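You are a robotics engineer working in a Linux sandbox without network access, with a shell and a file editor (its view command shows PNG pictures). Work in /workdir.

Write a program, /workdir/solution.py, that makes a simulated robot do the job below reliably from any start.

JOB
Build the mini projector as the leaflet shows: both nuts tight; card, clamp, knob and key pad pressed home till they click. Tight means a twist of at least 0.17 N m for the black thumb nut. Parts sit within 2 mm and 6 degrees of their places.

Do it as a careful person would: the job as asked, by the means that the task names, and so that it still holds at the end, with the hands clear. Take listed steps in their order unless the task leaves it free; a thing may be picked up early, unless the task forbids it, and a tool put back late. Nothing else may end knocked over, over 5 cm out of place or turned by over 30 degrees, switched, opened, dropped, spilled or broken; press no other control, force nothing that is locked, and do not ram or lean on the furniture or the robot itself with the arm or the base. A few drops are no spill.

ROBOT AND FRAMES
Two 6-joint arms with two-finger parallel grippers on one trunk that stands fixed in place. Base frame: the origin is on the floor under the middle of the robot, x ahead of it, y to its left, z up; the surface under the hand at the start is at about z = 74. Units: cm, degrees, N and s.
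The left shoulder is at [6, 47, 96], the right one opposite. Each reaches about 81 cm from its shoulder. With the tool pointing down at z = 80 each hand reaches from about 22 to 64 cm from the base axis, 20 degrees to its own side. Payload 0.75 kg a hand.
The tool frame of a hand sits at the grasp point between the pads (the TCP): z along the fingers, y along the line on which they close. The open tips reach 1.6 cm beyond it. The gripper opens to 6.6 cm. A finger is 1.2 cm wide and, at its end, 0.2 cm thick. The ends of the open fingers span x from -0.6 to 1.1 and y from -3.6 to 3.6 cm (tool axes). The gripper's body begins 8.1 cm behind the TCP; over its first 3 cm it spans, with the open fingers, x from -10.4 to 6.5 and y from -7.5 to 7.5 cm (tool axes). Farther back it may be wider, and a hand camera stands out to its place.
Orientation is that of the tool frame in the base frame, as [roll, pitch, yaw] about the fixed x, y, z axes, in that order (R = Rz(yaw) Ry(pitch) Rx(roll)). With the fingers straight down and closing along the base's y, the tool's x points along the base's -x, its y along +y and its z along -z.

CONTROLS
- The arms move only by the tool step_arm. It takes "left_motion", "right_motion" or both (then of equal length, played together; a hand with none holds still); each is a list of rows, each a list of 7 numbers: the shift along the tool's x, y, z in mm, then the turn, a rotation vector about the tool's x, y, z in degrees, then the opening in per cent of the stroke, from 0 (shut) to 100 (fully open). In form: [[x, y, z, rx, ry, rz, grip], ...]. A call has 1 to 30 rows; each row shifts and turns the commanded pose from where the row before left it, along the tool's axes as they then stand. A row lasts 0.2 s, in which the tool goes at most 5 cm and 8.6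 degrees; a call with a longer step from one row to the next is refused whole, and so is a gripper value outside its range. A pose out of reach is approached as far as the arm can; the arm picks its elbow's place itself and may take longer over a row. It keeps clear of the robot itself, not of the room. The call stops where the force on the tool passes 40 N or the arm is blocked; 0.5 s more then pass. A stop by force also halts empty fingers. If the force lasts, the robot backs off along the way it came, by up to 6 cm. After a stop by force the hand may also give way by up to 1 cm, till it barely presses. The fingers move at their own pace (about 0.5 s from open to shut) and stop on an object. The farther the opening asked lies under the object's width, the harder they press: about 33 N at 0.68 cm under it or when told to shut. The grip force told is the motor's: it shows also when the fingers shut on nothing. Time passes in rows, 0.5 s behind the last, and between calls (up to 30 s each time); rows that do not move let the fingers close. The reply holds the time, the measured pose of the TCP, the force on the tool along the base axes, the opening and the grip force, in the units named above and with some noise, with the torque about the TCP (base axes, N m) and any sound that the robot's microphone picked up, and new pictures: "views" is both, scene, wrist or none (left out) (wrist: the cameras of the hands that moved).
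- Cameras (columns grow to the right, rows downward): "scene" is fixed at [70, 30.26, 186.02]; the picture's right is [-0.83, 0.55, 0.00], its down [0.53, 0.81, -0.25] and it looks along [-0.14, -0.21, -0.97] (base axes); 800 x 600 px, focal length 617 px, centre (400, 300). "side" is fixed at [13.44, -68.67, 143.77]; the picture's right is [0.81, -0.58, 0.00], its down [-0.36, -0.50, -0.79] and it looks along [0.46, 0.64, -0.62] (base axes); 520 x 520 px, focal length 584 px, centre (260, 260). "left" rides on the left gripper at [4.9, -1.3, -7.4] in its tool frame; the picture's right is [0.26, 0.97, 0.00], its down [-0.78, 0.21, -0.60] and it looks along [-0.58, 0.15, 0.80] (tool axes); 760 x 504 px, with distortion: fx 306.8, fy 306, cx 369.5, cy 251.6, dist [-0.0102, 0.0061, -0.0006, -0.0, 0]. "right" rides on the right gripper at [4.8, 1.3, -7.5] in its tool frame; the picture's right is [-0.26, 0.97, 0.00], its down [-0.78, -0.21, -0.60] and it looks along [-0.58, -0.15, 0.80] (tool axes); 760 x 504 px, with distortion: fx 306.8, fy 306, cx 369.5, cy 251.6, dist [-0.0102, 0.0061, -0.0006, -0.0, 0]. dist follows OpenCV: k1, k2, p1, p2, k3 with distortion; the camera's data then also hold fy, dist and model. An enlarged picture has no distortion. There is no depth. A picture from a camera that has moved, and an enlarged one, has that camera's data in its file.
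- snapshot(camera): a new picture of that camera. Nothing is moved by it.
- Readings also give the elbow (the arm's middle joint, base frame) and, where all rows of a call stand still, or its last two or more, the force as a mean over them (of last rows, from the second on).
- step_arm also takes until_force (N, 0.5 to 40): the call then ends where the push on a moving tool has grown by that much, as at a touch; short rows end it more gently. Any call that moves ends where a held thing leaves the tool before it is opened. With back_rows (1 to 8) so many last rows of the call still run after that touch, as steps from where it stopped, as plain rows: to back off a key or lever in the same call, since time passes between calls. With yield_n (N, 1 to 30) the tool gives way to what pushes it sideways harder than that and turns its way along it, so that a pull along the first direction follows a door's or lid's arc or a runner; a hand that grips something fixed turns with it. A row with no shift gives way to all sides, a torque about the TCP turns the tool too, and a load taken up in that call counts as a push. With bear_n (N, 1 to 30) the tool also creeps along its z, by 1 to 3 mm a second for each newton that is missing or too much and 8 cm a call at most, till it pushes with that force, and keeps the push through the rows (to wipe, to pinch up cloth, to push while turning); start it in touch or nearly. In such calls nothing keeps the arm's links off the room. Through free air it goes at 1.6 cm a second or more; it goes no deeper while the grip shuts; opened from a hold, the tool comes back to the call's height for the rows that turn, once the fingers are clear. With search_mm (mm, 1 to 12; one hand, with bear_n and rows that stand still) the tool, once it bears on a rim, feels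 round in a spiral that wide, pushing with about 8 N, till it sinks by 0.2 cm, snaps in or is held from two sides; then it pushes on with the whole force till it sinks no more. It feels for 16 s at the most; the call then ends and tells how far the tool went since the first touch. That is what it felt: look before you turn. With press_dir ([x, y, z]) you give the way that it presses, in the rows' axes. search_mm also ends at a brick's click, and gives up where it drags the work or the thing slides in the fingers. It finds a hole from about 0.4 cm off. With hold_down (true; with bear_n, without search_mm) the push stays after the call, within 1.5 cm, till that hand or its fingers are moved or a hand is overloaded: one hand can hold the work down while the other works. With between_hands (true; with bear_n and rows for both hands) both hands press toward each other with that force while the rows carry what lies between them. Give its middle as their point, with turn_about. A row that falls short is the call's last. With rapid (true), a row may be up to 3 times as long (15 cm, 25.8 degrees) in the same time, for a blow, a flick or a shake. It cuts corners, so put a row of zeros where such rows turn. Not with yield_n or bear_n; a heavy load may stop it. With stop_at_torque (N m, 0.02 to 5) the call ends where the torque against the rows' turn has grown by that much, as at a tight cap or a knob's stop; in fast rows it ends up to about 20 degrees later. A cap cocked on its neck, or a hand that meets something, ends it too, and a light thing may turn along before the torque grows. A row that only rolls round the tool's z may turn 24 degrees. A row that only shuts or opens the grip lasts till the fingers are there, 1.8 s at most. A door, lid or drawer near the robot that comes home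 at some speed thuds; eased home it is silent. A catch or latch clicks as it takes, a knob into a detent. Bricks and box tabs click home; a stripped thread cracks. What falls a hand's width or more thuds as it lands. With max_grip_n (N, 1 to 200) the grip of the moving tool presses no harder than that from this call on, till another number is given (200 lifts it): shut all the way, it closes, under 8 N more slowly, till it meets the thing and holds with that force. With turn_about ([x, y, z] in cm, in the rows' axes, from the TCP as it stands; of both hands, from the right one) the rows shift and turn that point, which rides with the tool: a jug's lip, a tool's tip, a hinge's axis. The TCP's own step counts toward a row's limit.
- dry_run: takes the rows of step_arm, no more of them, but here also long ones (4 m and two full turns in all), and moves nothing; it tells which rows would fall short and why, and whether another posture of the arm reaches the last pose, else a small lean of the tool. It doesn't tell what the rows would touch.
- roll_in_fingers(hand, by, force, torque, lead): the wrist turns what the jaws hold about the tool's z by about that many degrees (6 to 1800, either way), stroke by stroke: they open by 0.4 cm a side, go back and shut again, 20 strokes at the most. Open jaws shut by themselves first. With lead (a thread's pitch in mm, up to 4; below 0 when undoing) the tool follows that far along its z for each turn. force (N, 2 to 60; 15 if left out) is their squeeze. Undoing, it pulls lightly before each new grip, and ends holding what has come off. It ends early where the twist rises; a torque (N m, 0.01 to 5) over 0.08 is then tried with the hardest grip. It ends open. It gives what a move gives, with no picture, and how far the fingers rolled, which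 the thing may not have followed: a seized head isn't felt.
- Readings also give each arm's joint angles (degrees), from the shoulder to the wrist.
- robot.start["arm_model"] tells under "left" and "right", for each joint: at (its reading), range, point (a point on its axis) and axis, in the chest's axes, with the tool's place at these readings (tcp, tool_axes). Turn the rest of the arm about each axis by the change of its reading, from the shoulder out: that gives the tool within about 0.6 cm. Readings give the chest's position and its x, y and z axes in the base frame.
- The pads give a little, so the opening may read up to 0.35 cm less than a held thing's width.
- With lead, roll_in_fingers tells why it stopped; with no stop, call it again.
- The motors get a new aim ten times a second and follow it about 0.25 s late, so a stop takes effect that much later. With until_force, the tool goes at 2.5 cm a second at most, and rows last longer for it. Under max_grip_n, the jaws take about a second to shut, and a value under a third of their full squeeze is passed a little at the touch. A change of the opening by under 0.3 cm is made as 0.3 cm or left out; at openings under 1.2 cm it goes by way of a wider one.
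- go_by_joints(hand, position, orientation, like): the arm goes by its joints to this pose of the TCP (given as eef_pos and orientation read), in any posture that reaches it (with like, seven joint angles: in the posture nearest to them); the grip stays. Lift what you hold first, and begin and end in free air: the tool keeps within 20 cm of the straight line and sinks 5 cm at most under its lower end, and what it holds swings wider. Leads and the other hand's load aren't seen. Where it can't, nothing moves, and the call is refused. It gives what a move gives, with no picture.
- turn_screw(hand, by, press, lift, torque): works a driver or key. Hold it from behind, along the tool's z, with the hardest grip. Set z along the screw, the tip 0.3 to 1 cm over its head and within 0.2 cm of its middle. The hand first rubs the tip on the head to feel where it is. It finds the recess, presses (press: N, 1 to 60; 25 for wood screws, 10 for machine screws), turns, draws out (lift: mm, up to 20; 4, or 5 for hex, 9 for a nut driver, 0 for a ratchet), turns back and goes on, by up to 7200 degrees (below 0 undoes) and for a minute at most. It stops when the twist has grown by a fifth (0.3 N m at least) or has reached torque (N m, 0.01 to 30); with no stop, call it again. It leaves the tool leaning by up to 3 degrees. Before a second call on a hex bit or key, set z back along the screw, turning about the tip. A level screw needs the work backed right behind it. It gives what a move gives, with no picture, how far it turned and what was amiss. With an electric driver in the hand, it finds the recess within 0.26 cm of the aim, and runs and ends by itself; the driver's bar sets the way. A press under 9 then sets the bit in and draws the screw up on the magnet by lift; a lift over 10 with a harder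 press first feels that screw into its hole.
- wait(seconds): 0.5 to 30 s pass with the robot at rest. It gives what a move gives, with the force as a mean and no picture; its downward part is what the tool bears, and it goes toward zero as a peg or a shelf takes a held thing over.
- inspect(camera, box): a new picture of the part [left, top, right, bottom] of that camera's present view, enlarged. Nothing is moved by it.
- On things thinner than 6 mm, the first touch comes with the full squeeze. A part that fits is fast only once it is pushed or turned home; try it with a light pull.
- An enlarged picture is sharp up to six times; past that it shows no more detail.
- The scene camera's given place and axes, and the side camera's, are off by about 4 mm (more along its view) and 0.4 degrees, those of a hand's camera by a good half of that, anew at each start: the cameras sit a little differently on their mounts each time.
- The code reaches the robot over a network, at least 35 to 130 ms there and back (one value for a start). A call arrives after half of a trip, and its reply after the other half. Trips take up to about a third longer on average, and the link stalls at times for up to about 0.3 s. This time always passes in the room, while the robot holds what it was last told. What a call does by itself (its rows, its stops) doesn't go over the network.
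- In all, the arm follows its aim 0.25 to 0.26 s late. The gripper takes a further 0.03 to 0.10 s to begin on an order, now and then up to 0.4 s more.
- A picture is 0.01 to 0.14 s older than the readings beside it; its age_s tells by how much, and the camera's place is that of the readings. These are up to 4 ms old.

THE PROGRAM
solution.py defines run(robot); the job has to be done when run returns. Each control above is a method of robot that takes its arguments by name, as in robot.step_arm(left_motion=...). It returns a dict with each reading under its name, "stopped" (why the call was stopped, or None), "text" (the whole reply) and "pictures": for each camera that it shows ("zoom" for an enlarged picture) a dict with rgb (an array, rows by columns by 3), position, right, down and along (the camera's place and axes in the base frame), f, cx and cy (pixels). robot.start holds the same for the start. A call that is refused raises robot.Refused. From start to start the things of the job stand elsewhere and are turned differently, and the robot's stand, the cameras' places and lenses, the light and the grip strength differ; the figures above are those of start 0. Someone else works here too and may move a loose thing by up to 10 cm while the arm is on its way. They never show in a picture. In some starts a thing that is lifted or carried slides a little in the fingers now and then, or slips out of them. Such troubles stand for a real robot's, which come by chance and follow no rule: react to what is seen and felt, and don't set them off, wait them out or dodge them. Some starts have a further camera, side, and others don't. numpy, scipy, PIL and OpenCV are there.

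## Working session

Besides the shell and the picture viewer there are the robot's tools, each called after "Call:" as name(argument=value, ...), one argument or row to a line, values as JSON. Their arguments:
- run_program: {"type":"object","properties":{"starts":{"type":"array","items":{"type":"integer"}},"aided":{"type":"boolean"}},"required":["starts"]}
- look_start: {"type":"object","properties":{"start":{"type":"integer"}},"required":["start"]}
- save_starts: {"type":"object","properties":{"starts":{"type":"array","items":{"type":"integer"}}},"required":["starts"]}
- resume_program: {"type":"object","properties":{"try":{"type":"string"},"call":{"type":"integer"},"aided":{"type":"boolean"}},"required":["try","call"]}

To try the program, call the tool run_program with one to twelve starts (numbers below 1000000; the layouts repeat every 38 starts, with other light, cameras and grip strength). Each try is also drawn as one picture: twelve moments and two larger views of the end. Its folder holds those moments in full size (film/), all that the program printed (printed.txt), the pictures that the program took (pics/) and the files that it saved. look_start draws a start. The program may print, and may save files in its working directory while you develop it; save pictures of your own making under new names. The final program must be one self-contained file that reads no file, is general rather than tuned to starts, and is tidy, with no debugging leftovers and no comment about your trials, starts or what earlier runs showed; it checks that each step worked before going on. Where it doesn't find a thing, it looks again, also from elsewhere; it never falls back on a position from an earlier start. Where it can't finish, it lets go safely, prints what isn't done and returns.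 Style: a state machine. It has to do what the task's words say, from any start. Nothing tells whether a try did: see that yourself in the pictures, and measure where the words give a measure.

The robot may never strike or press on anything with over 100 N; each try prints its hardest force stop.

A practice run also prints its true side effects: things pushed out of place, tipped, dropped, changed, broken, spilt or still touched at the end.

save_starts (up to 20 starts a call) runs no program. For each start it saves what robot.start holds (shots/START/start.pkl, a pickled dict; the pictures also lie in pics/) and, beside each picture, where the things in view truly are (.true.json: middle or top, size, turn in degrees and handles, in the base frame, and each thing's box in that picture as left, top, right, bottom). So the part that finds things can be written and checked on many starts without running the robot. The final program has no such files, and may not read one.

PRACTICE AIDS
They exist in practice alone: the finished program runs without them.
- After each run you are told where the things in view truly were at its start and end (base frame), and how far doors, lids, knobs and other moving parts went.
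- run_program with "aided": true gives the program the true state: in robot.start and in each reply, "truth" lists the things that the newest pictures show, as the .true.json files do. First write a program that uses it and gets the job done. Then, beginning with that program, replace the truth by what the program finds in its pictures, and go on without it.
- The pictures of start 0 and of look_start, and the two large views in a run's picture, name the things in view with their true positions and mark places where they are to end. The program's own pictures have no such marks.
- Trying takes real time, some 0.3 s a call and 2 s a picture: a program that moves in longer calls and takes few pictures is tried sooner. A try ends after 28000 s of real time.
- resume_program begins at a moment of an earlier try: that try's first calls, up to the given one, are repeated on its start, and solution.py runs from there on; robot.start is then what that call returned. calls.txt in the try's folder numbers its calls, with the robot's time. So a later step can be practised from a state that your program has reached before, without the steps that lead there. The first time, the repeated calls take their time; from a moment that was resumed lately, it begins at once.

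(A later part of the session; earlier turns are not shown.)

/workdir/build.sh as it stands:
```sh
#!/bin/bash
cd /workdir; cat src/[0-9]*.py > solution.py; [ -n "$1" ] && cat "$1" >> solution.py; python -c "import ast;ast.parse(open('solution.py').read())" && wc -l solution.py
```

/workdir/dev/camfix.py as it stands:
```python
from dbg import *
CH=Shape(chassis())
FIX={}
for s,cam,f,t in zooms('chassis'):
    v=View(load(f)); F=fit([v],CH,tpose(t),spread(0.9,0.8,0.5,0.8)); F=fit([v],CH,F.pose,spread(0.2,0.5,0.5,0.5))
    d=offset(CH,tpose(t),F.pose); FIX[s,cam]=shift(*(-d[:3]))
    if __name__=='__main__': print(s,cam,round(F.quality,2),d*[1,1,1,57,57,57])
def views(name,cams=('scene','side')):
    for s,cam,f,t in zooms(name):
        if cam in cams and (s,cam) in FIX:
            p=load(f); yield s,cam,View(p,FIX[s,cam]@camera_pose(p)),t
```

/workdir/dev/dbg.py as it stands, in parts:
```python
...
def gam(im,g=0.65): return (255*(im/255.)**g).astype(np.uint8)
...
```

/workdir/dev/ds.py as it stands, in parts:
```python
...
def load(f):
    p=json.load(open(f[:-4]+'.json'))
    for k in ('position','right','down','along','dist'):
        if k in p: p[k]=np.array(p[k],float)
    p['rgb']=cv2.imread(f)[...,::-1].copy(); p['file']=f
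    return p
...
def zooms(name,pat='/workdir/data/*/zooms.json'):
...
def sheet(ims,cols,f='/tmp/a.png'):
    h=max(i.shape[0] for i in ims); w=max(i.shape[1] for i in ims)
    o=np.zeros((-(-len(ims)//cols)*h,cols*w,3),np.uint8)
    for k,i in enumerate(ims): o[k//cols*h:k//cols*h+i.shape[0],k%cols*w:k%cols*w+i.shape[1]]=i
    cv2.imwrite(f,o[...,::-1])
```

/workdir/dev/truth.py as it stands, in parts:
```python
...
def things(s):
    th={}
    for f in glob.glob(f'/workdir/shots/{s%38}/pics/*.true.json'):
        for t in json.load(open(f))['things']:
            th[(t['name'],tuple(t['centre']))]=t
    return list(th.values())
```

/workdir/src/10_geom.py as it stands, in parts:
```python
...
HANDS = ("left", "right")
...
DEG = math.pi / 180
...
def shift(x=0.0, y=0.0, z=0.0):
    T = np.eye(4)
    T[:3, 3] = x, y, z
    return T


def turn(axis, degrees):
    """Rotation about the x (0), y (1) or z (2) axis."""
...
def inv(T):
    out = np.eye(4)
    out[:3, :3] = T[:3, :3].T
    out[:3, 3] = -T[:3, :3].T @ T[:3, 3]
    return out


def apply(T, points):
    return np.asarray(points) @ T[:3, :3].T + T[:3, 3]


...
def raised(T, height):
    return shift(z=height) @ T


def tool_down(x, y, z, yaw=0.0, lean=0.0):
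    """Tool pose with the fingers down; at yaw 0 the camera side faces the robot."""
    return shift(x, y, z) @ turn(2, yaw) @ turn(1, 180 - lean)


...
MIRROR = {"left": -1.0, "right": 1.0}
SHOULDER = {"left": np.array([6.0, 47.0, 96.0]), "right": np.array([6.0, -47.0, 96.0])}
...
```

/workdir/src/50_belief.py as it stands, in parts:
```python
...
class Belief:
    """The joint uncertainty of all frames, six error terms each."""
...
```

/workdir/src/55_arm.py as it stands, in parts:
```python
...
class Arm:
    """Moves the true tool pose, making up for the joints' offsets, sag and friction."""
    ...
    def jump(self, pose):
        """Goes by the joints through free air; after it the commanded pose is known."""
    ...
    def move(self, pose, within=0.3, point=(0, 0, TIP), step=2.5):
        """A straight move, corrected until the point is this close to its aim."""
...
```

```bash
cd /workdir; cat src/40_vision.py src/50_belief.py src/55_arm.py
```

```text
# ---------------------------------------------------------------- pictures and model fitting

class View:
    """A distortion-free picture with the camera's pose (x right, y down, z ahead)."""

    def __init__(self, picture, pose=None):
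        self.rgb = np.ascontiguousarray(picture["rgb"][..., :3])
        self.f = float(picture["f"])
        self.centre = np.array([picture["cx"], picture["cy"]], float) - 0.5
        self.size = np.array(self.rgb.shape[1::-1])
        self.pose = camera_pose(picture) if pose is None else pose
        self.levels = {}

    def pixels(self, local):
        return local[..., :2] / np.maximum(local[..., 2:], 0.05) * self.f + self.centre

    def project(self, points):
        return self.pixels(apply(inv(self.pose), points))

    def inside(self, uv, margin=2):
        return ((uv >= margin) & (uv <= self.size - 1 - margin)).all(-1)

    def on_plane(self, uv, z):
        """Where the rays of these pixels meet a level plane."""
        uv = np.asarray(uv, float)
        rays = np.concatenate([(uv - self.centre) / self.f, np.ones(uv.shape[:-1] + (1,))], -1) @ self.pose[:3, :3].T
        return self.pose[:3, 3] + rays * ((z - self.pose[2, 3]) / np.minimum(rays[..., 2:], -1e-3))

    def tones(self, blur):
        """The picture's log colours, smoothed by so many pixels."""
        blur = round(blur * 2) / 2
        if blur not in self.levels:
            self.levels[blur] = tone(cv2.GaussianBlur(self.rgb.astype(np.float32), (0, 0), blur))
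        return self.levels[blur]

    def lookup(self, uv, blur):
        flat = uv.reshape(len(uv), -1, 2).astype(np.float32)
        found = cv2.remap(self.tones(blur), flat, None, cv2.INTER_LINEAR, borderMode=cv2.BORDER_REPLICATE)
        return found.reshape(uv.shape[:-1] + (3,))


def camera_pose(picture):
    u, _, v = np.linalg.svd(np.array([picture["right"], picture["down"], picture["along"]], float).T)
    T = shift(*picture["position"])
    T[:3, :3] = u @ v
    return T


TONE_AXES = np.array([[0.45, 0.45, 0.45], [0.9, 0.0, -0.9], [-0.55, 1.1, -0.55]], np.float32)


def tone(rgb):
    """Lightness and two colour opponents, on a log scale so that light and colour cast are offsets."""
    logs = np.log(np.asarray(rgb, np.float32) + 10)
    return cv2.transform(logs, TONE_AXES) if logs.ndim == 3 else logs @ TONE_AXES.T


def cast(view, items, uv):
    """What the pixels would show of the (shape, pose) items: item index or -1, face, depth, colour."""
    rays = np.c_[(uv - view.centre) / view.f, np.ones(len(uv))].astype(np.float32)
    depth, owner, face = np.full(len(uv), np.inf, np.float32), np.full(len(uv), -1), np.zeros(len(uv), int)
    if not len(uv):
        return owner, face, depth, np.zeros((0, 3))
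    u, v = np.ascontiguousarray(uv.T)
    to_camera = inv(view.pose)
    for k, (shape, pose) in enumerate(items):
        T = to_camera @ pose
        local = apply(T, shape.vertices)
        corners, starts = view.pixels(local), shape.vertex_start[:-1]
        lows, highs = np.minimum.reduceat(corners, starts), np.maximum.reduceat(corners, starts)
        seen = (np.maximum.reduceat(local[:, 2], starts) > 0.1) & (lows < uv.max(0)).all(1) & (highs > uv.min(0)).all(1)
        normals = (shape.planes[:, :3] @ T[:3, :3].T).astype(np.float32)
        outside = (shape.planes[:, 3] - normals @ T[:3, 3]).astype(np.float32)
        for s in np.flatnonzero(seen):
            index = np.flatnonzero((u >= lows[s, 0]) & (u <= highs[s, 0]) & (v >= lows[s, 1]) & (v <= highs[s, 1]))
            if not len(index):
                continue
            a, b = shape.face_start[s], shape.face_start[s + 1]
            slope = normals[a:b] @ rays[index].T
            reach = -outside[a:b, None] / np.where(slope == 0, 1e-9, slope)
            entry = np.where(slope < 0, reach, -np.inf)
            near = entry.max(0)
            hit = (near < np.where(slope < 0, np.inf, reach).min(0)) & (near > 0) & (near < depth[index] - 1e-3)
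            index = index[hit]
            depth[index], owner[index], face[index] = near[hit], k, a + entry[:, hit].argmax(0)
    colour = np.tile(np.array(CLOTH, float), (len(uv), 1))
    for k, (shape, pose) in enumerate(items):
        faces = face[owner == k]
        colour[owner == k] = shape.colours[faces] * (0.68 + 0.32 * shape.planes[faces, :3] @ pose[2, :3])[:, None]
    return owner, face, depth, colour


class Outline:
    """The edges of a posed shape that a view should show, with the colour step expected across each."""

    def __init__(self, view, shape, pose, others, limit, side=1.3, only=None):
        T = inv(view.pose) @ pose
        facing = ((inv(T)[:3, 3] - shape.samples)[:, None] * shape.normals).sum(2) > 0
        local = apply(T, shape.samples)
        uv = view.pixels(local)
        wanted = np.where(shape.smooth, facing[:, 0] != facing[:, 1], facing.any(1))
        if only is not None:
            wanted &= only(shape.samples)
        index = np.flatnonzero(wanted & (local[:, 2] > 1) & view.inside(uv, 3))
        index = index[thin(len(index), 3 * limit)]
        local, uv = local[index], uv[index]
        run = view.pixels(local + 0.01 * shape.tangents[index] @ T[:3, :3].T) - uv
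        normal = unit(run[:, ::-1] * [1, -1])
        owner, face, _, colour = cast(view, [(shape, pose)] + others, np.vstack([uv - side * normal, uv + side * normal]))
        own = (owner == 0) & (face[:, None] == np.tile(shape.links[index, 2:], (2, 1))).any(1)
        tones = tone(colour).reshape(2, -1, 3)
        step = tones[1] - tones[0]
        strength = np.linalg.norm(step, axis=1)
        lengthwise = np.linalg.norm(run, axis=1) * local[:, 2] / view.f > 0.002
        keep = np.flatnonzero(own.reshape(2, -1).any(0) & (strength > 0.1) & lengthwise)
        keep = keep[thin(len(keep), limit)]
        self.view, self.index, self.uv, self.normal = view, index[keep], uv[keep], normal[keep]
        self.step, self.strength = unit(step[keep]).astype(np.float32), strength[keep]
        self.weight = np.clip(self.strength / 0.4, 0.3, 1.5)
        self.scale = view.f / local[keep, 2]
        axes = view.pose[:3, :3].T
        slide = (axes[None, :2] - (local[keep, :2] / local[keep, 2:])[:, :, None] * axes[2]) * self.scale[:, None, None]
        lever = (shape.samples[self.index] - shape.centre) @ pose[:3, :3].T
        self.motion = np.concatenate([slide, np.cross(lever[:, None], slide)], 2)

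    def response(self, uv, blur):
        """How well the picture shows each edge at its places uv (edges x places x 2), from 0 to 1."""
        reach = self.normal[:, None] * (0.5 + blur)
        seen = self.view.lookup(uv + reach, blur) - self.view.lookup(uv - reach, blur)
        agree = np.maximum(np.einsum("nkc,nc->nk", seen, self.step), 0)
        agree *= agree ** 2 / (np.einsum("nkc,nkc->nk", seen, seen) + 1e-6)
        return agree ** 2 / (agree ** 2 + (0.03 + 0.2 * self.strength[:, None]) ** 2), agree


def thin(count, limit):
    return np.arange(count) if count <= limit else np.sort(np.random.default_rng(0).choice(count, limit, False))


def nudged(shape, pose, delta):
    """The pose shifted, and turned about the shape's centre, in the frame's own axes."""
    centre = apply(pose, shape.centre)
    return shift(*centre) @ from_twist(delta) @ shift(*-centre) @ pose


def offset(shape, start, pose):
    centre = apply(start, shape.centre)
    return to_twist(shift(*-centre) @ pose @ inv(start) @ shift(*centre))


def spread(move, rise, tilt, spin):
    """Covariance of a pose from its deviations: level and upright in cm, tilt and spin in degrees."""
    return np.diag(np.square([move, move, rise, tilt * DEG, tilt * DEG, spin * DEG]))


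def rough_poses(view, shape, pose, cov, others, count, only=None):
    """The few best alignments found by an annealed search through the prior."""
    edges = Outline(view, shape, pose, others, 160, only=only)
    if len(edges.uv) < 8:
        return []
    root = np.linalg.cholesky(cov)
    motion = (edges.motion @ root).astype(np.float32)
    cells = 20
    cell = max(1.0, 3.0 * np.sqrt((motion ** 2).sum(2)).max(1).mean() / cells)
    grid = np.stack(np.meshgrid(*[np.arange(-cells, cells + 1)] * 2), -1).reshape(-1, 2).astype(np.float32) * cell
    places = edges.uv[:, None].astype(np.float32) + grid
    width = 2 * cells + 1
    patch = (edges.response(places, max(1.0, 0.5 * cell))[0] * (edges.weight / edges.weight.sum())[:, None])
    patch = patch.reshape(-1, width).astype(np.float32)
    wide = cv2.blur(cv2.dilate(patch, np.ones((3, 3), np.uint8)), (3, 3))
    base = (np.arange(len(motion)) * width * width).astype(np.int32)
    steps_u, steps_v = motion[:, 0].T / cell, motion[:, 1].T / cell

    def rate(trials, table):
        u = np.clip(trials @ steps_u + (cells + 0.5), 0, width - 1).astype(np.int32)
        v = np.clip(trials @ steps_v + (cells + 0.5), 0, width - 1).astype(np.int32)
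        return table.ravel().take(base + v * width + u).sum(1) - 0.004 * (trials ** 2).sum(1)

    rng = np.random.default_rng(1)
    metric = np.einsum("nia,nib->ab", motion, motion) / len(motion) / cell ** 2
    trials = (rng.standard_normal((2500, 6)) * 1.25).astype(np.float32)
    trials[0] = 0
    for size, table, kept in ((None, wide, 40), (1.5, wide, 16), (0.9, patch, 8), (0.5, patch, count)):
        if size:
            jitter = np.linalg.cholesky(np.linalg.inv(metric / size ** 2 + 4 * np.eye(6)))
            copies = np.repeat(trials, 1000 // len(trials), 0)
            trials = np.vstack([trials, copies + rng.standard_normal(copies.shape) @ jitter.T]).astype(np.float32)
        scores = rate(trials, table)
        best = []
        while len(best) < kept and scores.max() > -1:
            best.append((scores.max(), trials[scores.argmax()]))
            apart = trials - best[-1][1]
            scores[((apart @ metric) * apart).sum(1) < 9] = -1
        trials = np.array([t for _, t in best])
    return [nudged(shape, pose, root @ t) for score, t in best if score > 0.72 * best[0][0]]


class Fit:
    """A fitted pose, its covariance, the share of expected edges that were found, and their number."""

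    def __init__(self, pose, cov=None, quality=0.0, count=0, surprise=0.0):
        self.pose, self.cov, self.quality, self.count, self.surprise = pose, cov, quality, count, surprise
        self.merit = quality * count / (count + 10) - 0.002 * surprise


def edge_matches(edges, reach):
    """Candidate places along each edge's normal and how strongly the picture supports them."""
    pitch = max(0.5, reach / 12)
    steps = np.arange(-reach, reach + 0.01, pitch)
    level, raw = edges.response(edges.uv[:, None] + steps[None, :, None] * edges.normal[:, None], max(1.0, pitch))
    before, middle, after = raw[:, :-2], raw[:, 1:-1], raw[:, 2:]
    peak = (middle >= before) & (middle > after)
    fine = 0.5 * (before - after) / np.minimum(before - 2 * middle + after, -1e-6)
    return steps[1:-1] + pitch * np.where(peak, fine, 0), level[:, 1:-1] * peak


def refine(views, shape, pose, start, cov, others, reaches, limit=400, only=None):
    """Robust least squares on the edges, with the prior (start, cov)."""
    prior = np.linalg.inv(cov)
    for reach in reaches:
        outlines = [o for o in (Outline(v, shape, pose, others, limit, only=only) for v in views) if len(o.uv)]
        if sum(len(o.uv) for o in outlines) < 8:
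            return Fit(pose)
        places, support = map(np.vstack, zip(*[edge_matches(o, reach) for o in outlines]))
        rows = np.vstack([np.einsum("ni,nia->na", o.normal, o.motion) for o in outlines])
        weight = np.concatenate([o.weight for o in outlines])
        slack = 0.7 + 0.008 * np.concatenate([o.scale for o in outlines])
        drift, delta = offset(shape, start, pose), np.zeros(6)
        for width in np.geomspace(max(reach / 2.5, 1.0), max(reach / 8, 0.5), 7):
            sigma = np.maximum(width, slack)
            error = places - (rows @ delta)[:, None]
            odds = support * np.exp(-0.5 * (error / sigma[:, None]) ** 2)
            total = odds.sum(1)
            w = weight * total / (total + 0.15) / sigma ** 2 * min(1.0, 100 / len(rows))
            info = (rows.T * w) @ rows + prior
            pull = (odds * error).sum(1) / (total + 1e-9)
            delta = delta + np.linalg.solve(info, rows.T @ (w * pull) - prior @ (drift + delta))
        pose = nudged(shape, pose, delta)
    drift = offset(shape, start, pose)
    quality = float((weight * odds.max(1)).sum() / weight.sum())
    return Fit(pose, np.linalg.inv(info), quality, len(rows), float(drift @ prior @ drift))


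def fit(views, shape, start, cov, others=(), riders=(), count=3, only=None):
    """Aligns a shape with the views. Others stay where they are; riders move with the shape."""
    def context(pose):
        return list(others) + [(s, pose @ T) for s, T in riders]

    rough = rough_poses(views[0], shape, start, cov, context(start), count, only)
    tried = [refine(views[:1], shape, T, start, cov, context(T), (9,), 200, only) for T in rough]
    if not tried:
        return Fit(start)
    best = max(tried, key=lambda f: f.merit)
    return refine(views, shape, best.pose, start, cov, context(best.pose), (6, 3.5), only=only)


# ---------------------------------------------------------------- one Kalman filter for arms, cameras and things

class Belief:
    """The joint uncertainty of all frames, six error terms each."""

    def __init__(self):
        self.frames, self.cov = [], np.zeros((0, 0))

    def enrol(self, frame):
        self.frames.append(frame)
        self.cov = np.pad(self.cov, (0, 6))
        return slice(len(self.cov) - 6, len(self.cov))

    def update(self, H, innovation, noise):
        gain = np.linalg.solve(H @ self.cov @ H.T + noise, H @ self.cov).T
        self.cov -= gain @ H @ self.cov
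        self.cov = (self.cov + self.cov.T) / 2
        change = gain @ innovation
        for frame in self.frames:
            frame.correct(change[frame.slot])


class Frame:
    """A pose relative to a parent frame. Its errors are a shift and a turn in the parent's axes."""

    def __init__(self, belief, parent, local, cov):
        self.belief, self.parent, self.local = belief, parent, local
        self.slot = belief.enrol(self)
        self.loosen(cov)

    @property
    def pose(self):
        return self.parent.pose @ self.local if self.parent else self.local

    def attach(self, parent, pose, cov):
        self.parent, self.local = parent, inv(parent.pose) @ pose if parent else pose
        self.fade(0.0, cov)

    def loosen(self, cov):
        self.belief.cov[self.slot, self.slot] += cov

    def fade(self, keep, cov):
        self.belief.cov[self.slot] *= keep
        self.belief.cov[:, self.slot] *= keep
        self.loosen((1 - keep ** 2) * cov)

    def correct(self, change):
        origin = self.local[:3, 3]
        self.local = shift(*origin) @ from_twist(change) @ shift(*-origin) @ self.local

    def sway(self):
        """The twist about the base origin that each error term gives this frame."""
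        H = self.parent.sway() if self.parent else np.zeros((6, len(self.belief.cov)))
        H[:, self.slot] += adjoint((self.parent.pose if self.parent else np.eye(4)) @ shift(*self.local[:3, 3]))
        return H

    def rides_on(self, other):
        return self.parent is not None and (self.parent is other or self.parent.rides_on(other))


class Joints(Frame):
    """An arm's tool as its joints place it. Its errors are the offsets of the joint readings."""

    BENDING = np.array([0.0, 0.0, 0.05, 0.35, 0.4, 0.0])

    def __init__(self, belief, hand):
        super().__init__(belief, None, np.eye(4), np.diag(np.square(np.array([0.9, 0.6, 0.7, 1.6, 1.0, 1.4]) * DEG)))
        self.hand, self.offsets, self.read, self.bend = hand, np.zeros(6), np.zeros(6), np.zeros(6)

    def take(self, read):
        self.read, self.bend = read, self.BENDING * gravity_torques(self.hand, read)
        self.correct(np.zeros(6))

    def correct(self, change):
        self.offsets = self.offsets + change / DEG
        self.local = forward(self.hand, self.read + self.offsets + self.bend)

    def sway(self):
        H = np.zeros((6, len(self.belief.cov)))
        H[:, self.slot] = adjoint(shift(*self.local[:3, 3])) @ jacobian(self.hand, self.read + self.offsets)
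        return H


# ---------------------------------------------------------------- arms

class Trouble(Exception):
    """A step did not work out; the state machine looks again and retries."""


def pose_of(reply, hand):
    T = shift(*reply[hand + "_eef_pos"])
    T[:3, :3] = Rotation.from_euler("xyz", reply[hand + "_orientation"], degrees=True).as_matrix()
    return T


def line(A, B, step=2.5):
    """Poses from A (left out) to B, slowing toward the end."""
    distance, angle = gap(A, B)
    count = math.ceil(1.5 * max(distance / step, angle / 6.0, 0.1))
    return [blend(A, B, 1 - (1 - (i + 1) / count) ** 1.5) for i in range(count)]


class Arm:
    """Moves the true tool pose, making up for the joints' offsets, sag and friction."""

    SAG = np.array([0.0, -0.115, -0.12, -0.8, -0.8, 0.0])
    FRICTION = np.array([0.28, 0.74, 0.42, 0.13, 0.18, 0.3])
    STIFFNESS = np.array([2.0, 2.0, 2.0, 0.5, 0.5, 0.3])
    FLEX = spread(0.025, 0.025, 0.1, 0.06)

    def __init__(self, robot, belief, hand):
        self.robot, self.hand = robot, hand
        self.joints = Joints(belief, hand)
        self.tool = Frame(belief, self.joints, np.eye(4), self.FLEX)
        self.aim, self.grip, self.load, self.heard = None, FULL_OPENING, None, ""
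        self.way, self.learned = np.ones(6), np.zeros((2, 6))
        self.take(robot.start)
        self.mount = inv(pose_of(robot.start, hand)) @ camera_pose(robot.start["pictures"][hand])
        self.camera = Frame(belief, self.tool, self.mount, spread(0.2, 0.25, 0.15, 0.15))

    @property
    def pose(self):
        return self.tool.pose

    def take(self, reply):
        self.reply, self.opening = reply, reply[self.hand + "_opening"]
        self.heard += reply["text"]
        read = inverse(self.hand, pose_of(reply, self.hand))
        told = np.delete(reply[self.hand + "_joint angles"], 2)
        self.follow(read if np.abs(read - told).max() < 3 else told)
        if reply["stopped"]:
            self.aim = pose_of(reply, self.hand)
        return reply

    def follow(self, read):
        before = self.joints.pose
        self.joints.take(read)
        distance, angle = gap(before, self.joints.pose)
        keep = math.exp(-distance / 25 - angle / 60)
        self.tool.fade(keep, self.FLEX)
        self.tool.local = from_twist(keep * to_twist(self.tool.local))

    def angles(self, pose):
        """The joint readings at which the tool truly has this pose."""
        q = inverse(self.hand, pose @ inv(self.tool.local))
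        if np.isnan(q).any():
            raise Trouble("a pose is out of reach")
        return q - self.joints.offsets - Joints.BENDING * gravity_torques(self.hand, q)

    def lag(self, q):
        """How far the command has to lead the joints, going the way they last went."""
        learned = self.learned[(self.way > 0).astype(int), np.arange(6)]
        return self.SAG * gravity_torques(self.hand, q) + self.FRICTION * self.way + learned

    def send(self, aims, **options):
        rows, aim = [], self.aim
        for target in aims:
            distance, angle = gap(aim, target)
            for left in range(math.ceil(max(distance / 4.8, angle / 8.3, 0.5)), 0, -1):
                step = to_twist(inv(aim) @ target) / left
                aim = aim @ from_twist(step)
                rows.append([*step[:3] * 10, *step[3:] / DEG, min(100.0, 100 * self.grip / FULL_OPENING)])
        self.aim = aim
        for first in range(0, len(rows), 30):
            motion = {self.hand + "_motion": np.array(rows[first:first + 30]).tolist()}
            if self.take(self.robot.step_arm(**motion, **options))["stopped"]:
                raise Trouble("the %s arm stopped: %s" % (self.hand, self.reply["stopped"]))

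    def jump(self, pose):
        """Goes by the joints through free air; after it the commanded pose is known."""
        q = self.angles(pose)
        aim = forward(self.hand, q + self.SAG * gravity_torques(self.hand, q))
        angles = Rotation.from_matrix(aim[:3, :3]).as_euler("xyz", degrees=True)
        self.aim = aim
        self.take(self.robot.go_by_joints(hand=self.hand, position=aim[:3, 3].tolist(), orientation=angles.tolist(),
                                          like=np.insert(q, 2, 0).tolist()))

    def glide(self, poses, push=None, learn=True):
        """Follows true tool poses. With push (N, base axes) it also leans on what it touches."""
        expected, aims = self.joints.read, []
        for pose in poses:
            q = self.angles(pose)
            moves = np.where((q - expected) * self.way > 0, True, np.abs(q - expected) > 0.05)
            self.way = np.where(moves, np.sign(q - expected), self.way)
            expected = np.where(moves, q, expected)
            lean = 0.0 if push is None else jacobian(self.hand, q)[:3].T @ push / 100 / self.STIFFNESS
            aims.append(forward(self.hand, q + self.lag(q) + lean))
        self.send(aims)
        if learn and push is None:
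            self.learned[(self.way > 0).astype(int), np.arange(6)] += 0.5 * np.clip(expected - self.joints.read, -0.5, 0.5)

    def miss(self, pose, point=(0, 0, TIP)):
        """How far a point that rides on the tool is from where this tool pose would put it."""
        return apply(pose, point) - apply(self.pose, point)

    def move(self, pose, within=0.3, point=(0, 0, TIP), step=2.5):
        """A straight move, corrected until the point is this close to its aim."""
        self.glide(line(self.pose, pose, step))
        for _ in range(7):
            if np.linalg.norm(self.miss(pose, point) * [1, 1, 0.6]) < within:
                break
            self.glide([pose])
        return float(np.linalg.norm(self.miss(pose, point)))

        self.grip = min(opening, FULL_OPENING)
        self.send([self.aim] * 2)
```

```bash
cd /workdir; cat dev/lib.py dev/truth.py dev/dbg.py dev/ds.py dev/exp1.py dev/exp2.py dev/m_finger2.py dev/m_room.py; ls shots/0 shots/0/pics; cat shots/0/pics/*scene.true.json | head -c 3000
```

```text
import glob as _g
for _f in sorted(_g.glob('/workdir/src/[0-9]*.py')):
    exec(compile(open(_f).read(),_f,'exec'),globals())
import pickle,json,glob
def things(s):
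    th={}
    for f in glob.glob(f'/workdir/shots/{s%38}/pics/*.true.json'):
        for t in json.load(open(f))['things']:
            th[(t['name'],tuple(t['centre']))]=t
    return list(th.values())
from lib import *
from ds import *
import pickle,time
np.set_printoptions(precision=3,suppress=True,linewidth=200)
def gam(im,g=0.65): return (255*(im/255.)**g).astype(np.uint8)
def ortho(v,T,xr,yr,z,res=0.015,grid=1.0):
    xs=np.arange(xr[0],xr[1],res); ys=np.arange(yr[1],yr[0],-res)
    G=np.stack(list(np.meshgrid(xs,ys))+[np.full((len(ys),len(xs)),z)],-1)
    im=gam(cv2.remap(v.rgb,v.project(apply(T,G)).astype(np.float32),None,cv2.INTER_CUBIC))
    for x in np.arange(np.ceil(xr[0]),xr[1],grid):
        for y in np.arange(np.ceil(yr[0]),yr[1],grid):
            cv2.circle(im,(int(round((x-xr[0])/res)),int(round((yr[1]-y)/res))),1,(255,0,0) if x and y else (255,255,0),-1)
        cv2.putText(im,'%g'%x,(int((x-xr[0])/res)-6,12),0,0.4,(255,255,0))
    for y in np.arange(np.ceil(yr[0]),yr[1],grid): cv2.putText(im,'%g'%y,(2,int((yr[1]-y)/res)+4),0,0.4,(255,255,0))
    return im
def render(v,items,step=2):
    uv=np.stack(np.meshgrid(np.arange(0,v.size[0],step),np.arange(0,v.size[1],step)),-1).astype(float)
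    return cast(v,items,uv.reshape(-1,2))[3].reshape(uv.shape[:2]+(3,)).clip(0,255).astype(np.uint8)
def overlay(v,shape,pose,others=(),im=None,col=(255,0,0),limit=3000):
    im=gam(v.rgb) if im is None else im
    o=Outline(v,shape,pose,list(others),limit)
    for u in o.uv: cv2.circle(im,(int(round(u[0])),int(round(u[1]))),0,col,-1) if limit>1000 else cv2.circle(im,(int(round(u[0])),int(round(u[1]))),1,col,-1)
    return im
def cropv(im,v,P,r,n=330):
    u,w=v.project(P); s=v.f*r/np.linalg.norm(P-v.pose[:3,3])
    return cv2.warpAffine(im,np.array([[2*s/n,0,u-s],[0,2*s/n,w-s]]),(n,n),flags=cv2.WARP_INVERSE_MAP|cv2.INTER_LINEAR)
def tpose(t): return shift(t['centre'][0],t['centre'][1],t['foot_top_z'][0] if 'foot_top_z' in t else 74)@turn(2,t['yaw'])
import numpy as np, cv2, json, glob, re
from truth import things
def load(f):
    p=json.load(open(f[:-4]+'.json'))
    for k in ('position','right','down','along','dist'):
        if k in p: p[k]=np.array(p[k],float)
    p['rgb']=cv2.imread(f)[...,::-1].copy(); p['file']=f
    return p
def proj(p,X):
    d=np.asarray(X,float)-p['position']; z=d@p['along']
    return np.stack([p['cx']+p['f']*(d@p['right'])/z,p['cy']+p['f']*(d@p['down'])/z],-1)
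def zooms(name,pat='/workdir/data/*/zooms.json'):
    for zf in sorted(glob.glob(pat)):
        d=zf[:-11]; s=int(re.search(r'start(\d+)',d).group(1))
        z=json.load(open(zf)); fs=sorted(glob.glob(d+'/pics/*zoom.png'))
        th=things(s)
        for (cam,P),f in zip(z,fs):
            t=[t for t in th if t['centre']==P]
            if (t and name in t[0]['name']) or (not t and name=='other'):
                yield s,cam,f,(t[0] if t else dict(centre=P,yaw=0))
def crop(p,P,r,n=400,gam=0.6):
    u,v=proj(p,P); s=p['f']*r/np.linalg.norm(P-p['position'])
    M=np.array([[2*s/n,0,u-s],[0,2*s/n,v-s]])
    im=cv2.warpAffine(p['rgb'],M,(n,n),flags=cv2.WARP_INVERSE_MAP|cv2.INTER_CUBIC)
    return (255*(im/255.)**gam).astype(np.uint8)
def sheet(ims,cols,f='/tmp/a.png'):
    h=max(i.shape[0] for i in ims); w=max(i.shape[1] for i in ims)
    o=np.zeros((-(-len(ims)//cols)*h,cols*w,3),np.uint8)
    for k,i in enumerate(ims): o[k//cols*h:k//cols*h+i.shape[0],k%cols*w:k%cols*w+i.shape[1]]=i
    cv2.imwrite(f,o[...,::-1])


import pickle
def run(robot):
    log=[]
    try: run1(robot,log)
    finally: pickle.dump(log,open('log.pkl','wb'))
def run1(robot,log):
    b=Belief(); A={h:Arm(robot,b,h) for h in HANDS}
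    A['right'].jump(tool_down(20,-70,105,-50))
    a=A['left']; tr={t['name']:t for t in robot.start['truth']}
    def rec(tag): log.append(dict(tag=tag,aim=a.aim,q=a.joints.read,r={k:v for k,v in a.reply.items() if k!='pictures'}))
    def pic(P,r):
        T=a.camera.pose; X=apply(inv(T),P); u=X[:2]/X[2]*306+[370,252]; h=max(42,306*r/X[2])
        robot.inspect(camera='left',box=[int(u[0]-1.5*h),int(max(0,u[1]-h)),int(u[0]+1.5*h),int(max(0,u[1]-h)+2*h)])
    a.jump(tool_down(40,28,92,0)); a.set_grip(0)
    rng=np.random.default_rng(0)
    G=tool_down(38,27,80,0); a.move(G); a.move(raised(G,-2))
    def series(tag,f,n=12):
        for i in range(n): f(i); rec(tag)
    series('free_wait',lambda i:a.take(robot.wait(seconds=.5)))
    series('free_zero1',lambda i:a.send([a.aim]))
    series('free_zero4',lambda i:a.send([a.aim]*4))
    series('free_tiny',lambda i:a.send([raised(a.aim,.002*(-1)**i)]))
    a.move(raised(G,-4.0)); a.send([raised(a.aim,-1.0)]); a.send([a.aim]*3)
    series('c_wait',lambda i:a.take(robot.wait(seconds=.5)))
    series('c_zero1',lambda i:a.send([a.aim]))
    series('c_zero4',lambda i:a.send([a.aim]*4))
    series('c_tiny',lambda i:a.send([raised(a.aim,.002*(-1)**i)]))
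    q0=inverse('left',a.aim)
    for j in range(6):
        for d in (.5,1,-.5,-1,0):
            q=q0.copy(); q[j]+=d*(0.6 if j<3 else 2); a.send([forward('left',q)]*3); rec('k%d'%j)
    a.move(raised(G,0))
    for sp in (0.03,0.1):
        a.move(raised(G,1)); series('slow%g'%sp,lambda i:a.send([raised(a.aim,-sp*(k+1)) for k in range(2)]),16)
    a.move(raised(a.pose,14)); a.set_grip(6.6)
    def peer(P,az,el,d,r):
        for roll in (0,):
            D=turn(2,az)[:3,:3]@[math.cos(el*DEG),0,-math.sin(el*DEG)]
            for lean in (0,):
                T=tool_down(0,0,0,az,(90-el)-15); c=(T@a.mount)[:3,3]; T[:3,3]=np.array(P)-D*d-c
                if not np.isfinite(strain('left',T)): print('no',P,az); return
                a.move(raised(a.pose,max(0,93-a.pose[2,3]))); a.jump(raised(T,max(0,93-T[2,3]))); a.move(T); pic(P,r)
    for name,P,azs,r in (('rack',(47.1,36.4,77.5),(-90,90),4),('rack',(47.1,44.4,77.5),(-90,90),4),('rack',(47.1,49.4,77.5),(-90,90),3.5),('fan',(55.9,45.1,76),(-89,91),3),('card',(24.7,30.6,76),(-20,160),2.2),('lens',(52.9,12,76),(14,-76),3.5)):
        for az in azs:
            try: peer(P,az,50,19,r)
            except (Trouble,robot.Refused) as e: print(name,az,e)


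import pickle
def run(robot):
    log=[]
    try: run1(robot,log)
    finally: pickle.dump(log,open('log.pkl','wb'))
def run1(robot,log):
    b=Belief(); A={h:Arm(robot,b,h) for h in HANDS}
    A['right'].jump(tool_down(20,-70,105,-50))
    a=A['left']
    def rec(tag): log.append(dict(tag=tag,aim=a.aim,q=a.joints.read,r={k:v for k,v in a.reply.items() if k!='pictures'}))
    T=tool_down(44,25,97,0); a.jump(T); q0=inverse('left',T); d=np.array([1,1,-1,1,1,1])
    for step,rows,hold in ((.025,1,0),(.05,1,0),(.1,1,0),(.1,4,0),(.1,1,3),(.3,1,0),(.3,6,0),(.3,3,3)):
        a.send([forward('left',q0-4*d)]*2); a.send([forward('left',q0-t*d) for t in (3,2,1.5,1,.5,.2,0)])
        for i in range(24):
            a.send([forward('left',q0+step*(i+(k+1)/rows)*d) for k in range(rows)]+[forward('left',q0+step*(i+1)*d)]*hold); rec((step,rows,hold))
    a.jump(tool_down(40,28,92,0)); a.set_grip(0)
    G=tool_down(38,27,80,0); a.move(G); a.move(raised(G,-4.0))
    while a.reply['left_contact_force'][2]<10: a.send([raised(a.aim,-.15)]*2)
    A0=a.aim
    for s in (0,.01,.03,.1):
        for i in range(14): a.send([shift(0,s*(-1)**i)@A0]*3); rec(('c',s))
    q0=inverse('left',A0)
    for j in range(5):
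        for dd in (.5,1,0,-.5,-1,0):
            q=q0.copy(); q[j]+=dd*(0.45 if j<3 else 1.2); a.send([forward('left',q)]*3); rec(('k',j))
    a.move(raised(G,5))
from dbg import *
from m_finger import undist,tool
from scipy.optimize import least_squares
log=pickle.load(open('/workdir/data/grip_start0/log.pkl','rb')); fs=sorted(glob.glob('/workdir/data/grip_start0/pics/*zoom.png')); k=0; ims=[]
for e in log:
    if e['tag']!='pic': last=e; continue
    f=fs[k]; k+=1
    if e['what']=='own':
        p=load(f); v=View(p,inv(last['read'])@camera_pose(p)); op=last['r']['left_opening']
        ims.append(ortho(v,shift(z=1.6)@turn(2,90)@turn(1,180),(-4.2,4.2),(-0.8,1.8),0,0.011,0.5)); print(op)
sheet(ims,2)
from ba import *
from scipy.optimize import least_squares
R=[pickle.load(open(f'/workdir/shots/{s}/start.pkl','rb')) for s in range(38)]
v=View(R[0]['pictures']['scene'])
def pts(p): x,y,yaw,w,h,a=p; return apply(shift(x,y,74)@turn(2,yaw)@turn(1,a),[[0,-w,0],[0,w,0],[0,-w,h],[0,w,h]])
p=least_squares(lambda p:(v.project(pts(p))-[[301,258],[428,455],[193,253],[338,512]]).ravel(),[60,10,0,20,30,30]).x; print(p)
def leaf(P):
    g=type('p',(),P); return [box((0,0.15),g.w,(0,g.h),(205,200,190)).moved(turn(1,g.a))]
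P=dict(w=p[3],h=p[4],a=p[5]); sh=Shape(leaf(P),0.4); obs=[]
for s,r in enumerate(R):
    vs=[View(r['pictures'][c]) for c in ('scene','side')]
    F=max([fit(vs[:1],sh,shift(p[0]+dx,p[1]+dy,74)@turn(2,p[2]),spread(2.5,.3,.3,4)) for dx in(-4,0,4,8) for dy in (-12,-6,0,6)],key=lambda f:f.merit)
    print(s,round(F.quality,2),F.pose[:2,3].round(0),round(heading(F.pose)),end=' | ')
    if F.quality>.3:
        obs.append(dict(view=vs[0],pose=F.pose,start=F.pose,cov=spread(1,.3,.3,2)))
print(); P=ba(leaf,P,obs,(8,6,4,3),sig=3,spacing=0.4)
def slab(P):
    g=type('p',(),P); return [box((g.x0,g.x1),g.y,(g.z0,g.z1),(60,60,62))]
ims=[]
for s in (17,24,9):
    for c in ('scene','side'):
        v=View(R[s]['pictures'][c]); ims.append(overlay(v,Shape(slab(dict(x0=-20,x1=18,y=60,z0=80,z1=84)),.3),np.eye(4))[:520])
sheet([np.hstack(ims[i:i+2]) for i in (0,2)],1)
shots/0:
pics
start.pkl

shots/0/pics:
000_left.json
000_left.png
000_left.true.json
000_right.json
000_right.png
000_right.true.json
000_scene.json
000_scene.png
000_scene.true.json
000_side.json
000_side.png
000_side.true.json
{"time_s": 0.0, "things": [{"name": "projector chassis", "centre": [43.1, 10.3, 77.5], "size": [19.0, 12.4, 7.1], "yaw": -88.0, "tilt": 0, "foot_top_z": [74.0, 81.1], "box": [409, 228, 524, 347]}, {"name": "finned lamp block", "centre": [39.1, 45.8, 76.2], "size": [2.0, 5.0, 4.4], "yaw": 37.0, "tilt": 0, "foot_top_z": [74.0, 78.4], "box": [584, 427, 623, 448]}, {"name": "reflector funnel", "centre": [41.0, 38.9, 76.2], "size": [2.6, 5.0, 4.4], "yaw": 87.0, "tilt": 0, "foot_top_z": [74.0, 78.4], "box": [551, 403, 573, 424]}, {"name": "grooved lens plate", "centre": [53.0, 46.0, 76.8], "size": [0.7, 5.0, 4.4], "yaw": -90.0, "tilt": 0, "foot_top_z": [74.6, 79.0], "box": [525, 474, 556, 496]}, {"name": "orange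 heat filter", "centre": [53.0, 38.0, 76.8], "size": [0.7, 5.0, 4.4], "yaw": -90.0, "tilt": 0, "foot_top_z": [74.6, 79.0], "box": [497, 435, 527, 454]}, {"name": "blue picture panel", "centre": [53.0, 50.0, 76.8], "size": [0.7, 5.0, 4.4], "yaw": -90.0, "tilt": 0, "foot_top_z": [74.6, 79.0], "box": [539, 495, 570, 517]}, {"name": "grooved lens plate", "centre": [53.0, 34.0, 76.8], "size": [0.7, 5.0, 4.4], "yaw": -90.0, "tilt": 0, "foot_top_z": [74.6, 79.0], "box": [484, 421, 502, 434]}, {"name": "green framed mirror", "centre": [53.0, 42.0, 76.8], "size": [0.7, 5.6, 4.4], "yaw": -90.0, "tilt": 0, "foot_top_z": [74.6, 79.0], "box": [509, 453, 543, 476]}, {"name": "cooling fan", "centre": [68.6, 35.2, 76.0], "size": [1.2, 4.0, 4.0], "yaw": -115.0, "tilt": 0, "foot_top_z": [74.0, 78.0], "box": [415, 476, 440, 487]}, {"name": "green main board", "centre": [56.5, 22.0, 75.0], "size": [4.8, 3.8, 2.0], "yaw": -63.0, "tilt": 0, "foot_top_z": [74.0, 76.0], "box": [424, 364, 457, 395]}, {"name": "speaker", "centre": [61.6, 50.3, 75.1], "size": [2.2, 3.0, 2.2], "yaw": 159.0, "tilt": 0, "foot_top_z": [74.0, 76.2], "box": [502, 525, 521, 548]}, {"name": "projector lens", "centre": [31.6, -11.0, 75.8], "size": [3.5, 6.2, 3.5], "yaw": -60.0, "tilt": 0, "foot_top_z": [74.0, 77.5], "box": [437, 147, 466, 184]}, {"name": "white projector cover", "centre": [65.0, -24.5, 77.4], "size": [19.0, 12.4, 6.9], "yaw": 35.0, "tilt": 0, "foot_top_z": [74.0, 80.9], "box": [213, 141, 319, 256]}, {"name": "red driver card", "centre": [28.4, 28.3, 75.8], "size": [2.2, 0.6, 2.6], "yaw": -84.0, "tilt": 0, "foot_top_z": [74.5, 77.1], "box": [583, 315, 596, 328]}, {"name": "yellow lens clamp", "centre": [38.2, -22.7, 74.6], "size": [4.8, 1.2, 4.8], "yaw": 59.0, "tilt": 90, "foot_top_z": [74.0, 75.2], "box":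 [378, 128, 403, 153]}, {"name": "black thumb nut", "centre": [27.4, -19.7, 74.6], "size": [2.2, 2.2, 1.2], "yaw": 54.0, "tilt": 0, "foot_top_z": [74.0, 75.2], "box": [438, 119, 449, 130]}]}
```

View /workdir/start0/pics/000_scene.png

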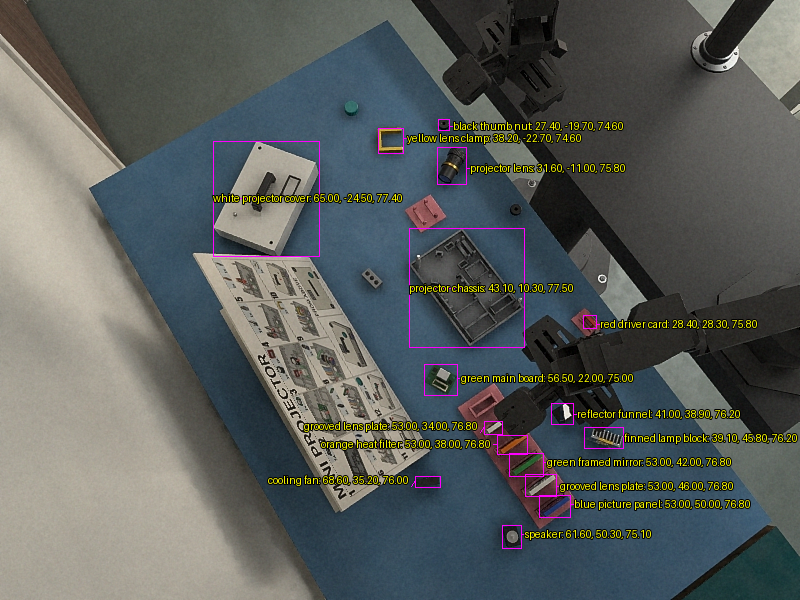

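```bash
cd /workdir/dev; export OMP_NUM_THREADS=1 OPENBLAS_NUM_THREADS=1; grep -n "plate" m_parts.py | head; cat > /tmp/t.py <<'E'
import sys; sys.path.insert(0,'/workdir/dev')
from dbg import *
fs=sorted(glob.glob('/workdir/data/close_start3/pics/*zoom.png')); ims=[cv2.resize(gam(load(f)['rgb'],.8),(380,252),interpolation=cv2.INTER_AREA) for f in fs]
for s,c,f,t in list(zooms('other'))[:0]: pass
sheet(ims,4)
print(sorted({t['foot_top_z'][0] for s in range(38) for t in things(s) if 'chassis' in t['name']}))
import collections
print(collections.Counter((t['name'],t['tilt'],t['foot_top_z'][0]) for s in range(38) for t in things(s)))
ims=[cv2.resize(pickle.load(open(f'/workdir/shots/{s}/start.pkl','rb'))['pictures']['scene']['rgb'],(240,180),interpolation=cv2.INTER_AREA) for s in range(36)]
sheet(ims,6,'/tmp/b.png')
E
python /tmp/t.py
```

```text
[74.0]
Counter({('grooved lens plate', 0, 74.6): 76, ('projector chassis', 0, 74.0): 38, ('finned lamp block', 0, 74.0): 38, ('reflector funnel', 0, 74.0): 38, ('orange heat filter', 0, 74.6): 38, ('blue picture panel', 0, 74.6): 38, ('green framed mirror', 0, 74.6): 38, ('cooling fan', 0, 74.0): 38, ('green main board', 0, 74.0): 38, ('speaker', 0, 74.0): 38, ('white projector cover', 0, 74.0): 38, ('red driver card', 0, 74.5): 38, ('black thumb nut', 0, 74.0): 38, ('yellow lens clamp', 90, 74.0): 37, ('projector lens', 0, 74.0): 36, ('projector lens', 2, 74.0): 1, ('projector lens', 0, 74.7): 1, ('yellow lens clamp', 0, 74.0): 1})
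```

View /tmp/a.png

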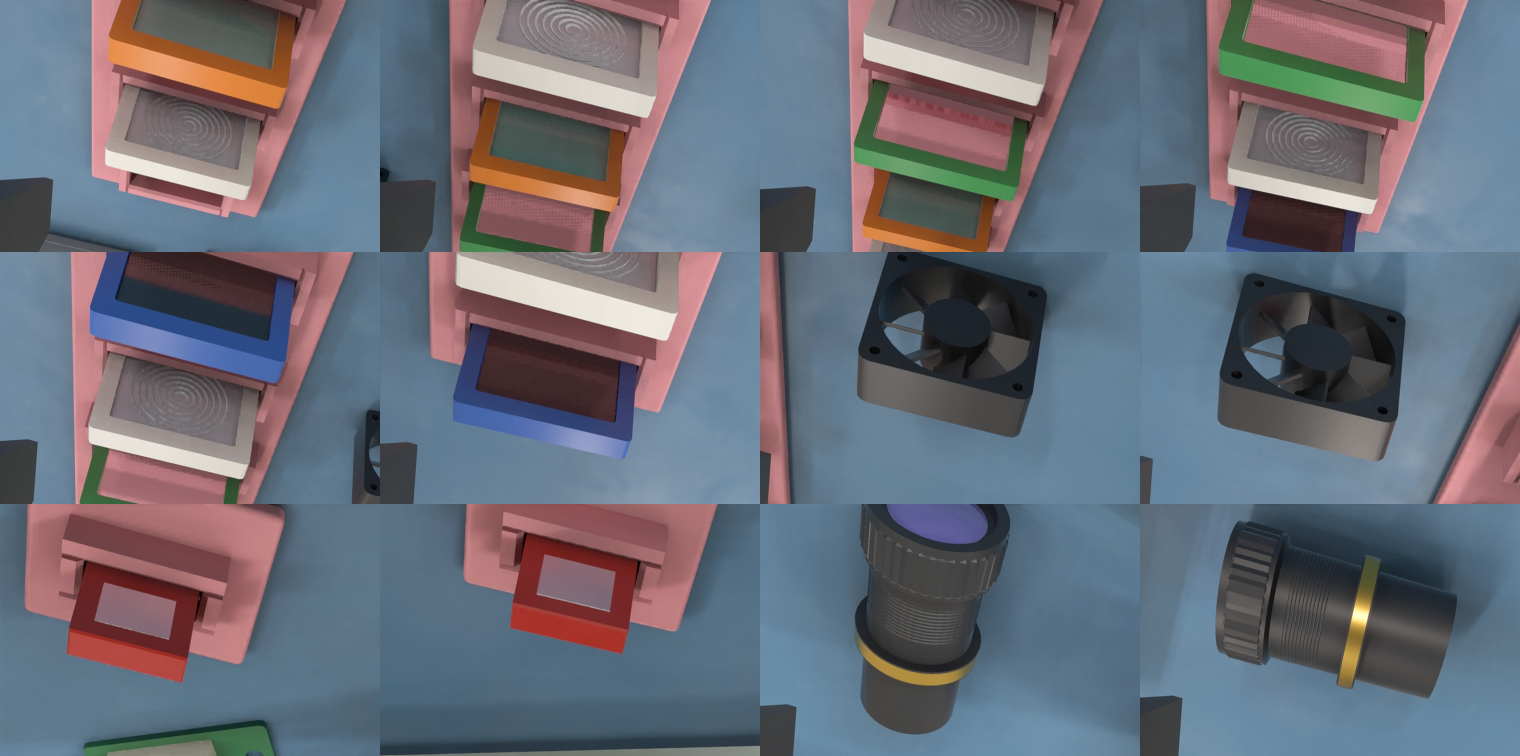

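View /tmp/b.png

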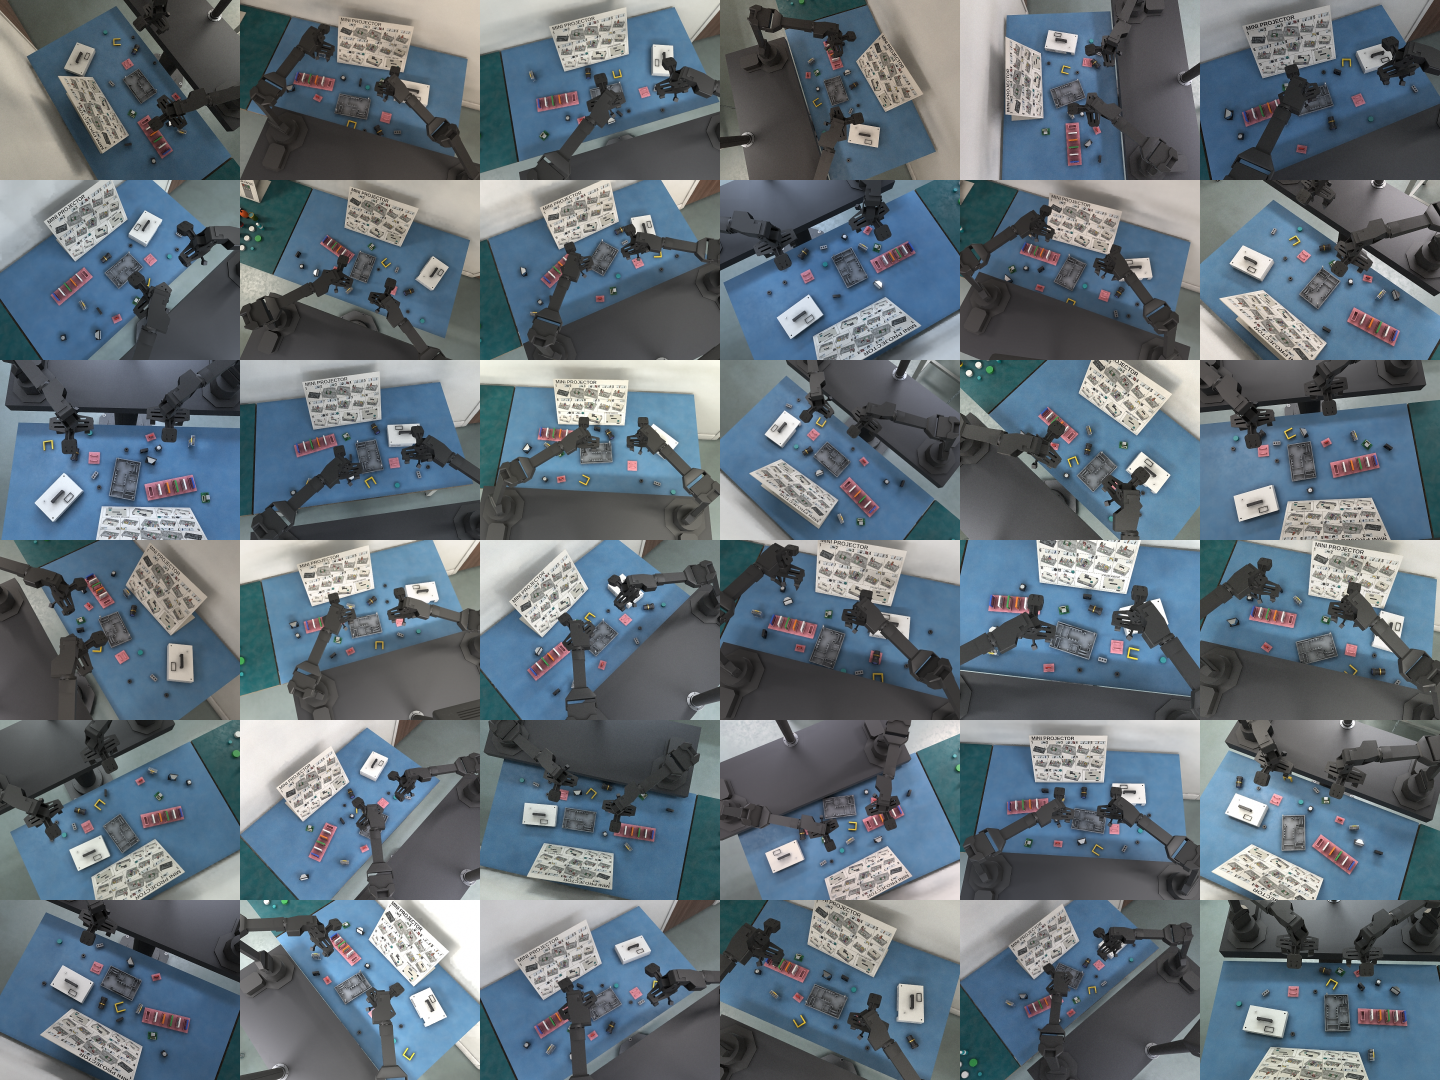

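```bash
cd /workdir; cat > dev/collect4.py <<'E'


import pickle
def run(robot):
    b=Belief(); A={h:Arm(robot,b,h) for h in HANDS}; log=[]
    tr={t['name']:t for t in robot.start['truth']}
    def park(h): A[h].jump(tool_down(14,-72*MIRROR[h],106,-70*MIRROR[h]))
    for h in HANDS: park(h)
    q={h:A[h].joints.read for h in HANDS}
    for j in range(4):
        for i in range(4): robot.inspect(camera='scene',box=[200*i,150*j,200*i+200,150*j+150])
    for h in HANDS:
        s=-MIRROR[h]; a=A[h]
        for x,y,yaw in ((42,44,0),(44,18,-30)):
            a.jump(tool_down(x,s*y,102,s*yaw,0)); robot.inspect(camera=h,box=[0,0,760,504])
        if h=='right' and 'white projector cover' in tr:
            t=tr['white projector cover']; P=apply(shift(*t['centre'][:2],74)@turn(2,t['yaw']),[5.8,-3.4,5.3]); d=P-SHOULDER[h]; az=math.atan2(d[1],d[0])/DEG
            T=tool_down(0,0,0,az,30); T[:3,3]=P-turn(2,az)[:3,:3]@[.64,0,-.77]*17-(T@a.mount)[:3,3]
            try:
                a.jump(raised(T,6)); a.move(T); X=apply(inv(a.camera.pose),P); u=X[:2]/X[2]*306+[370,252]
                robot.inspect(camera=h,box=[int(u[0]-75),int(max(0,u[1]-50)),int(u[0]+75),int(max(0,u[1]-50)+100)]); a.move(raised(T,10))
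            except Exception as e: print(e)
        park(h)
    pickle.dump(dict(q=q,start={k:v for k,v in robot.start.items()}),open('log.pkl','wb'))
E
./build.sh dev/collect4.py
```

```text
905 solution.py
```

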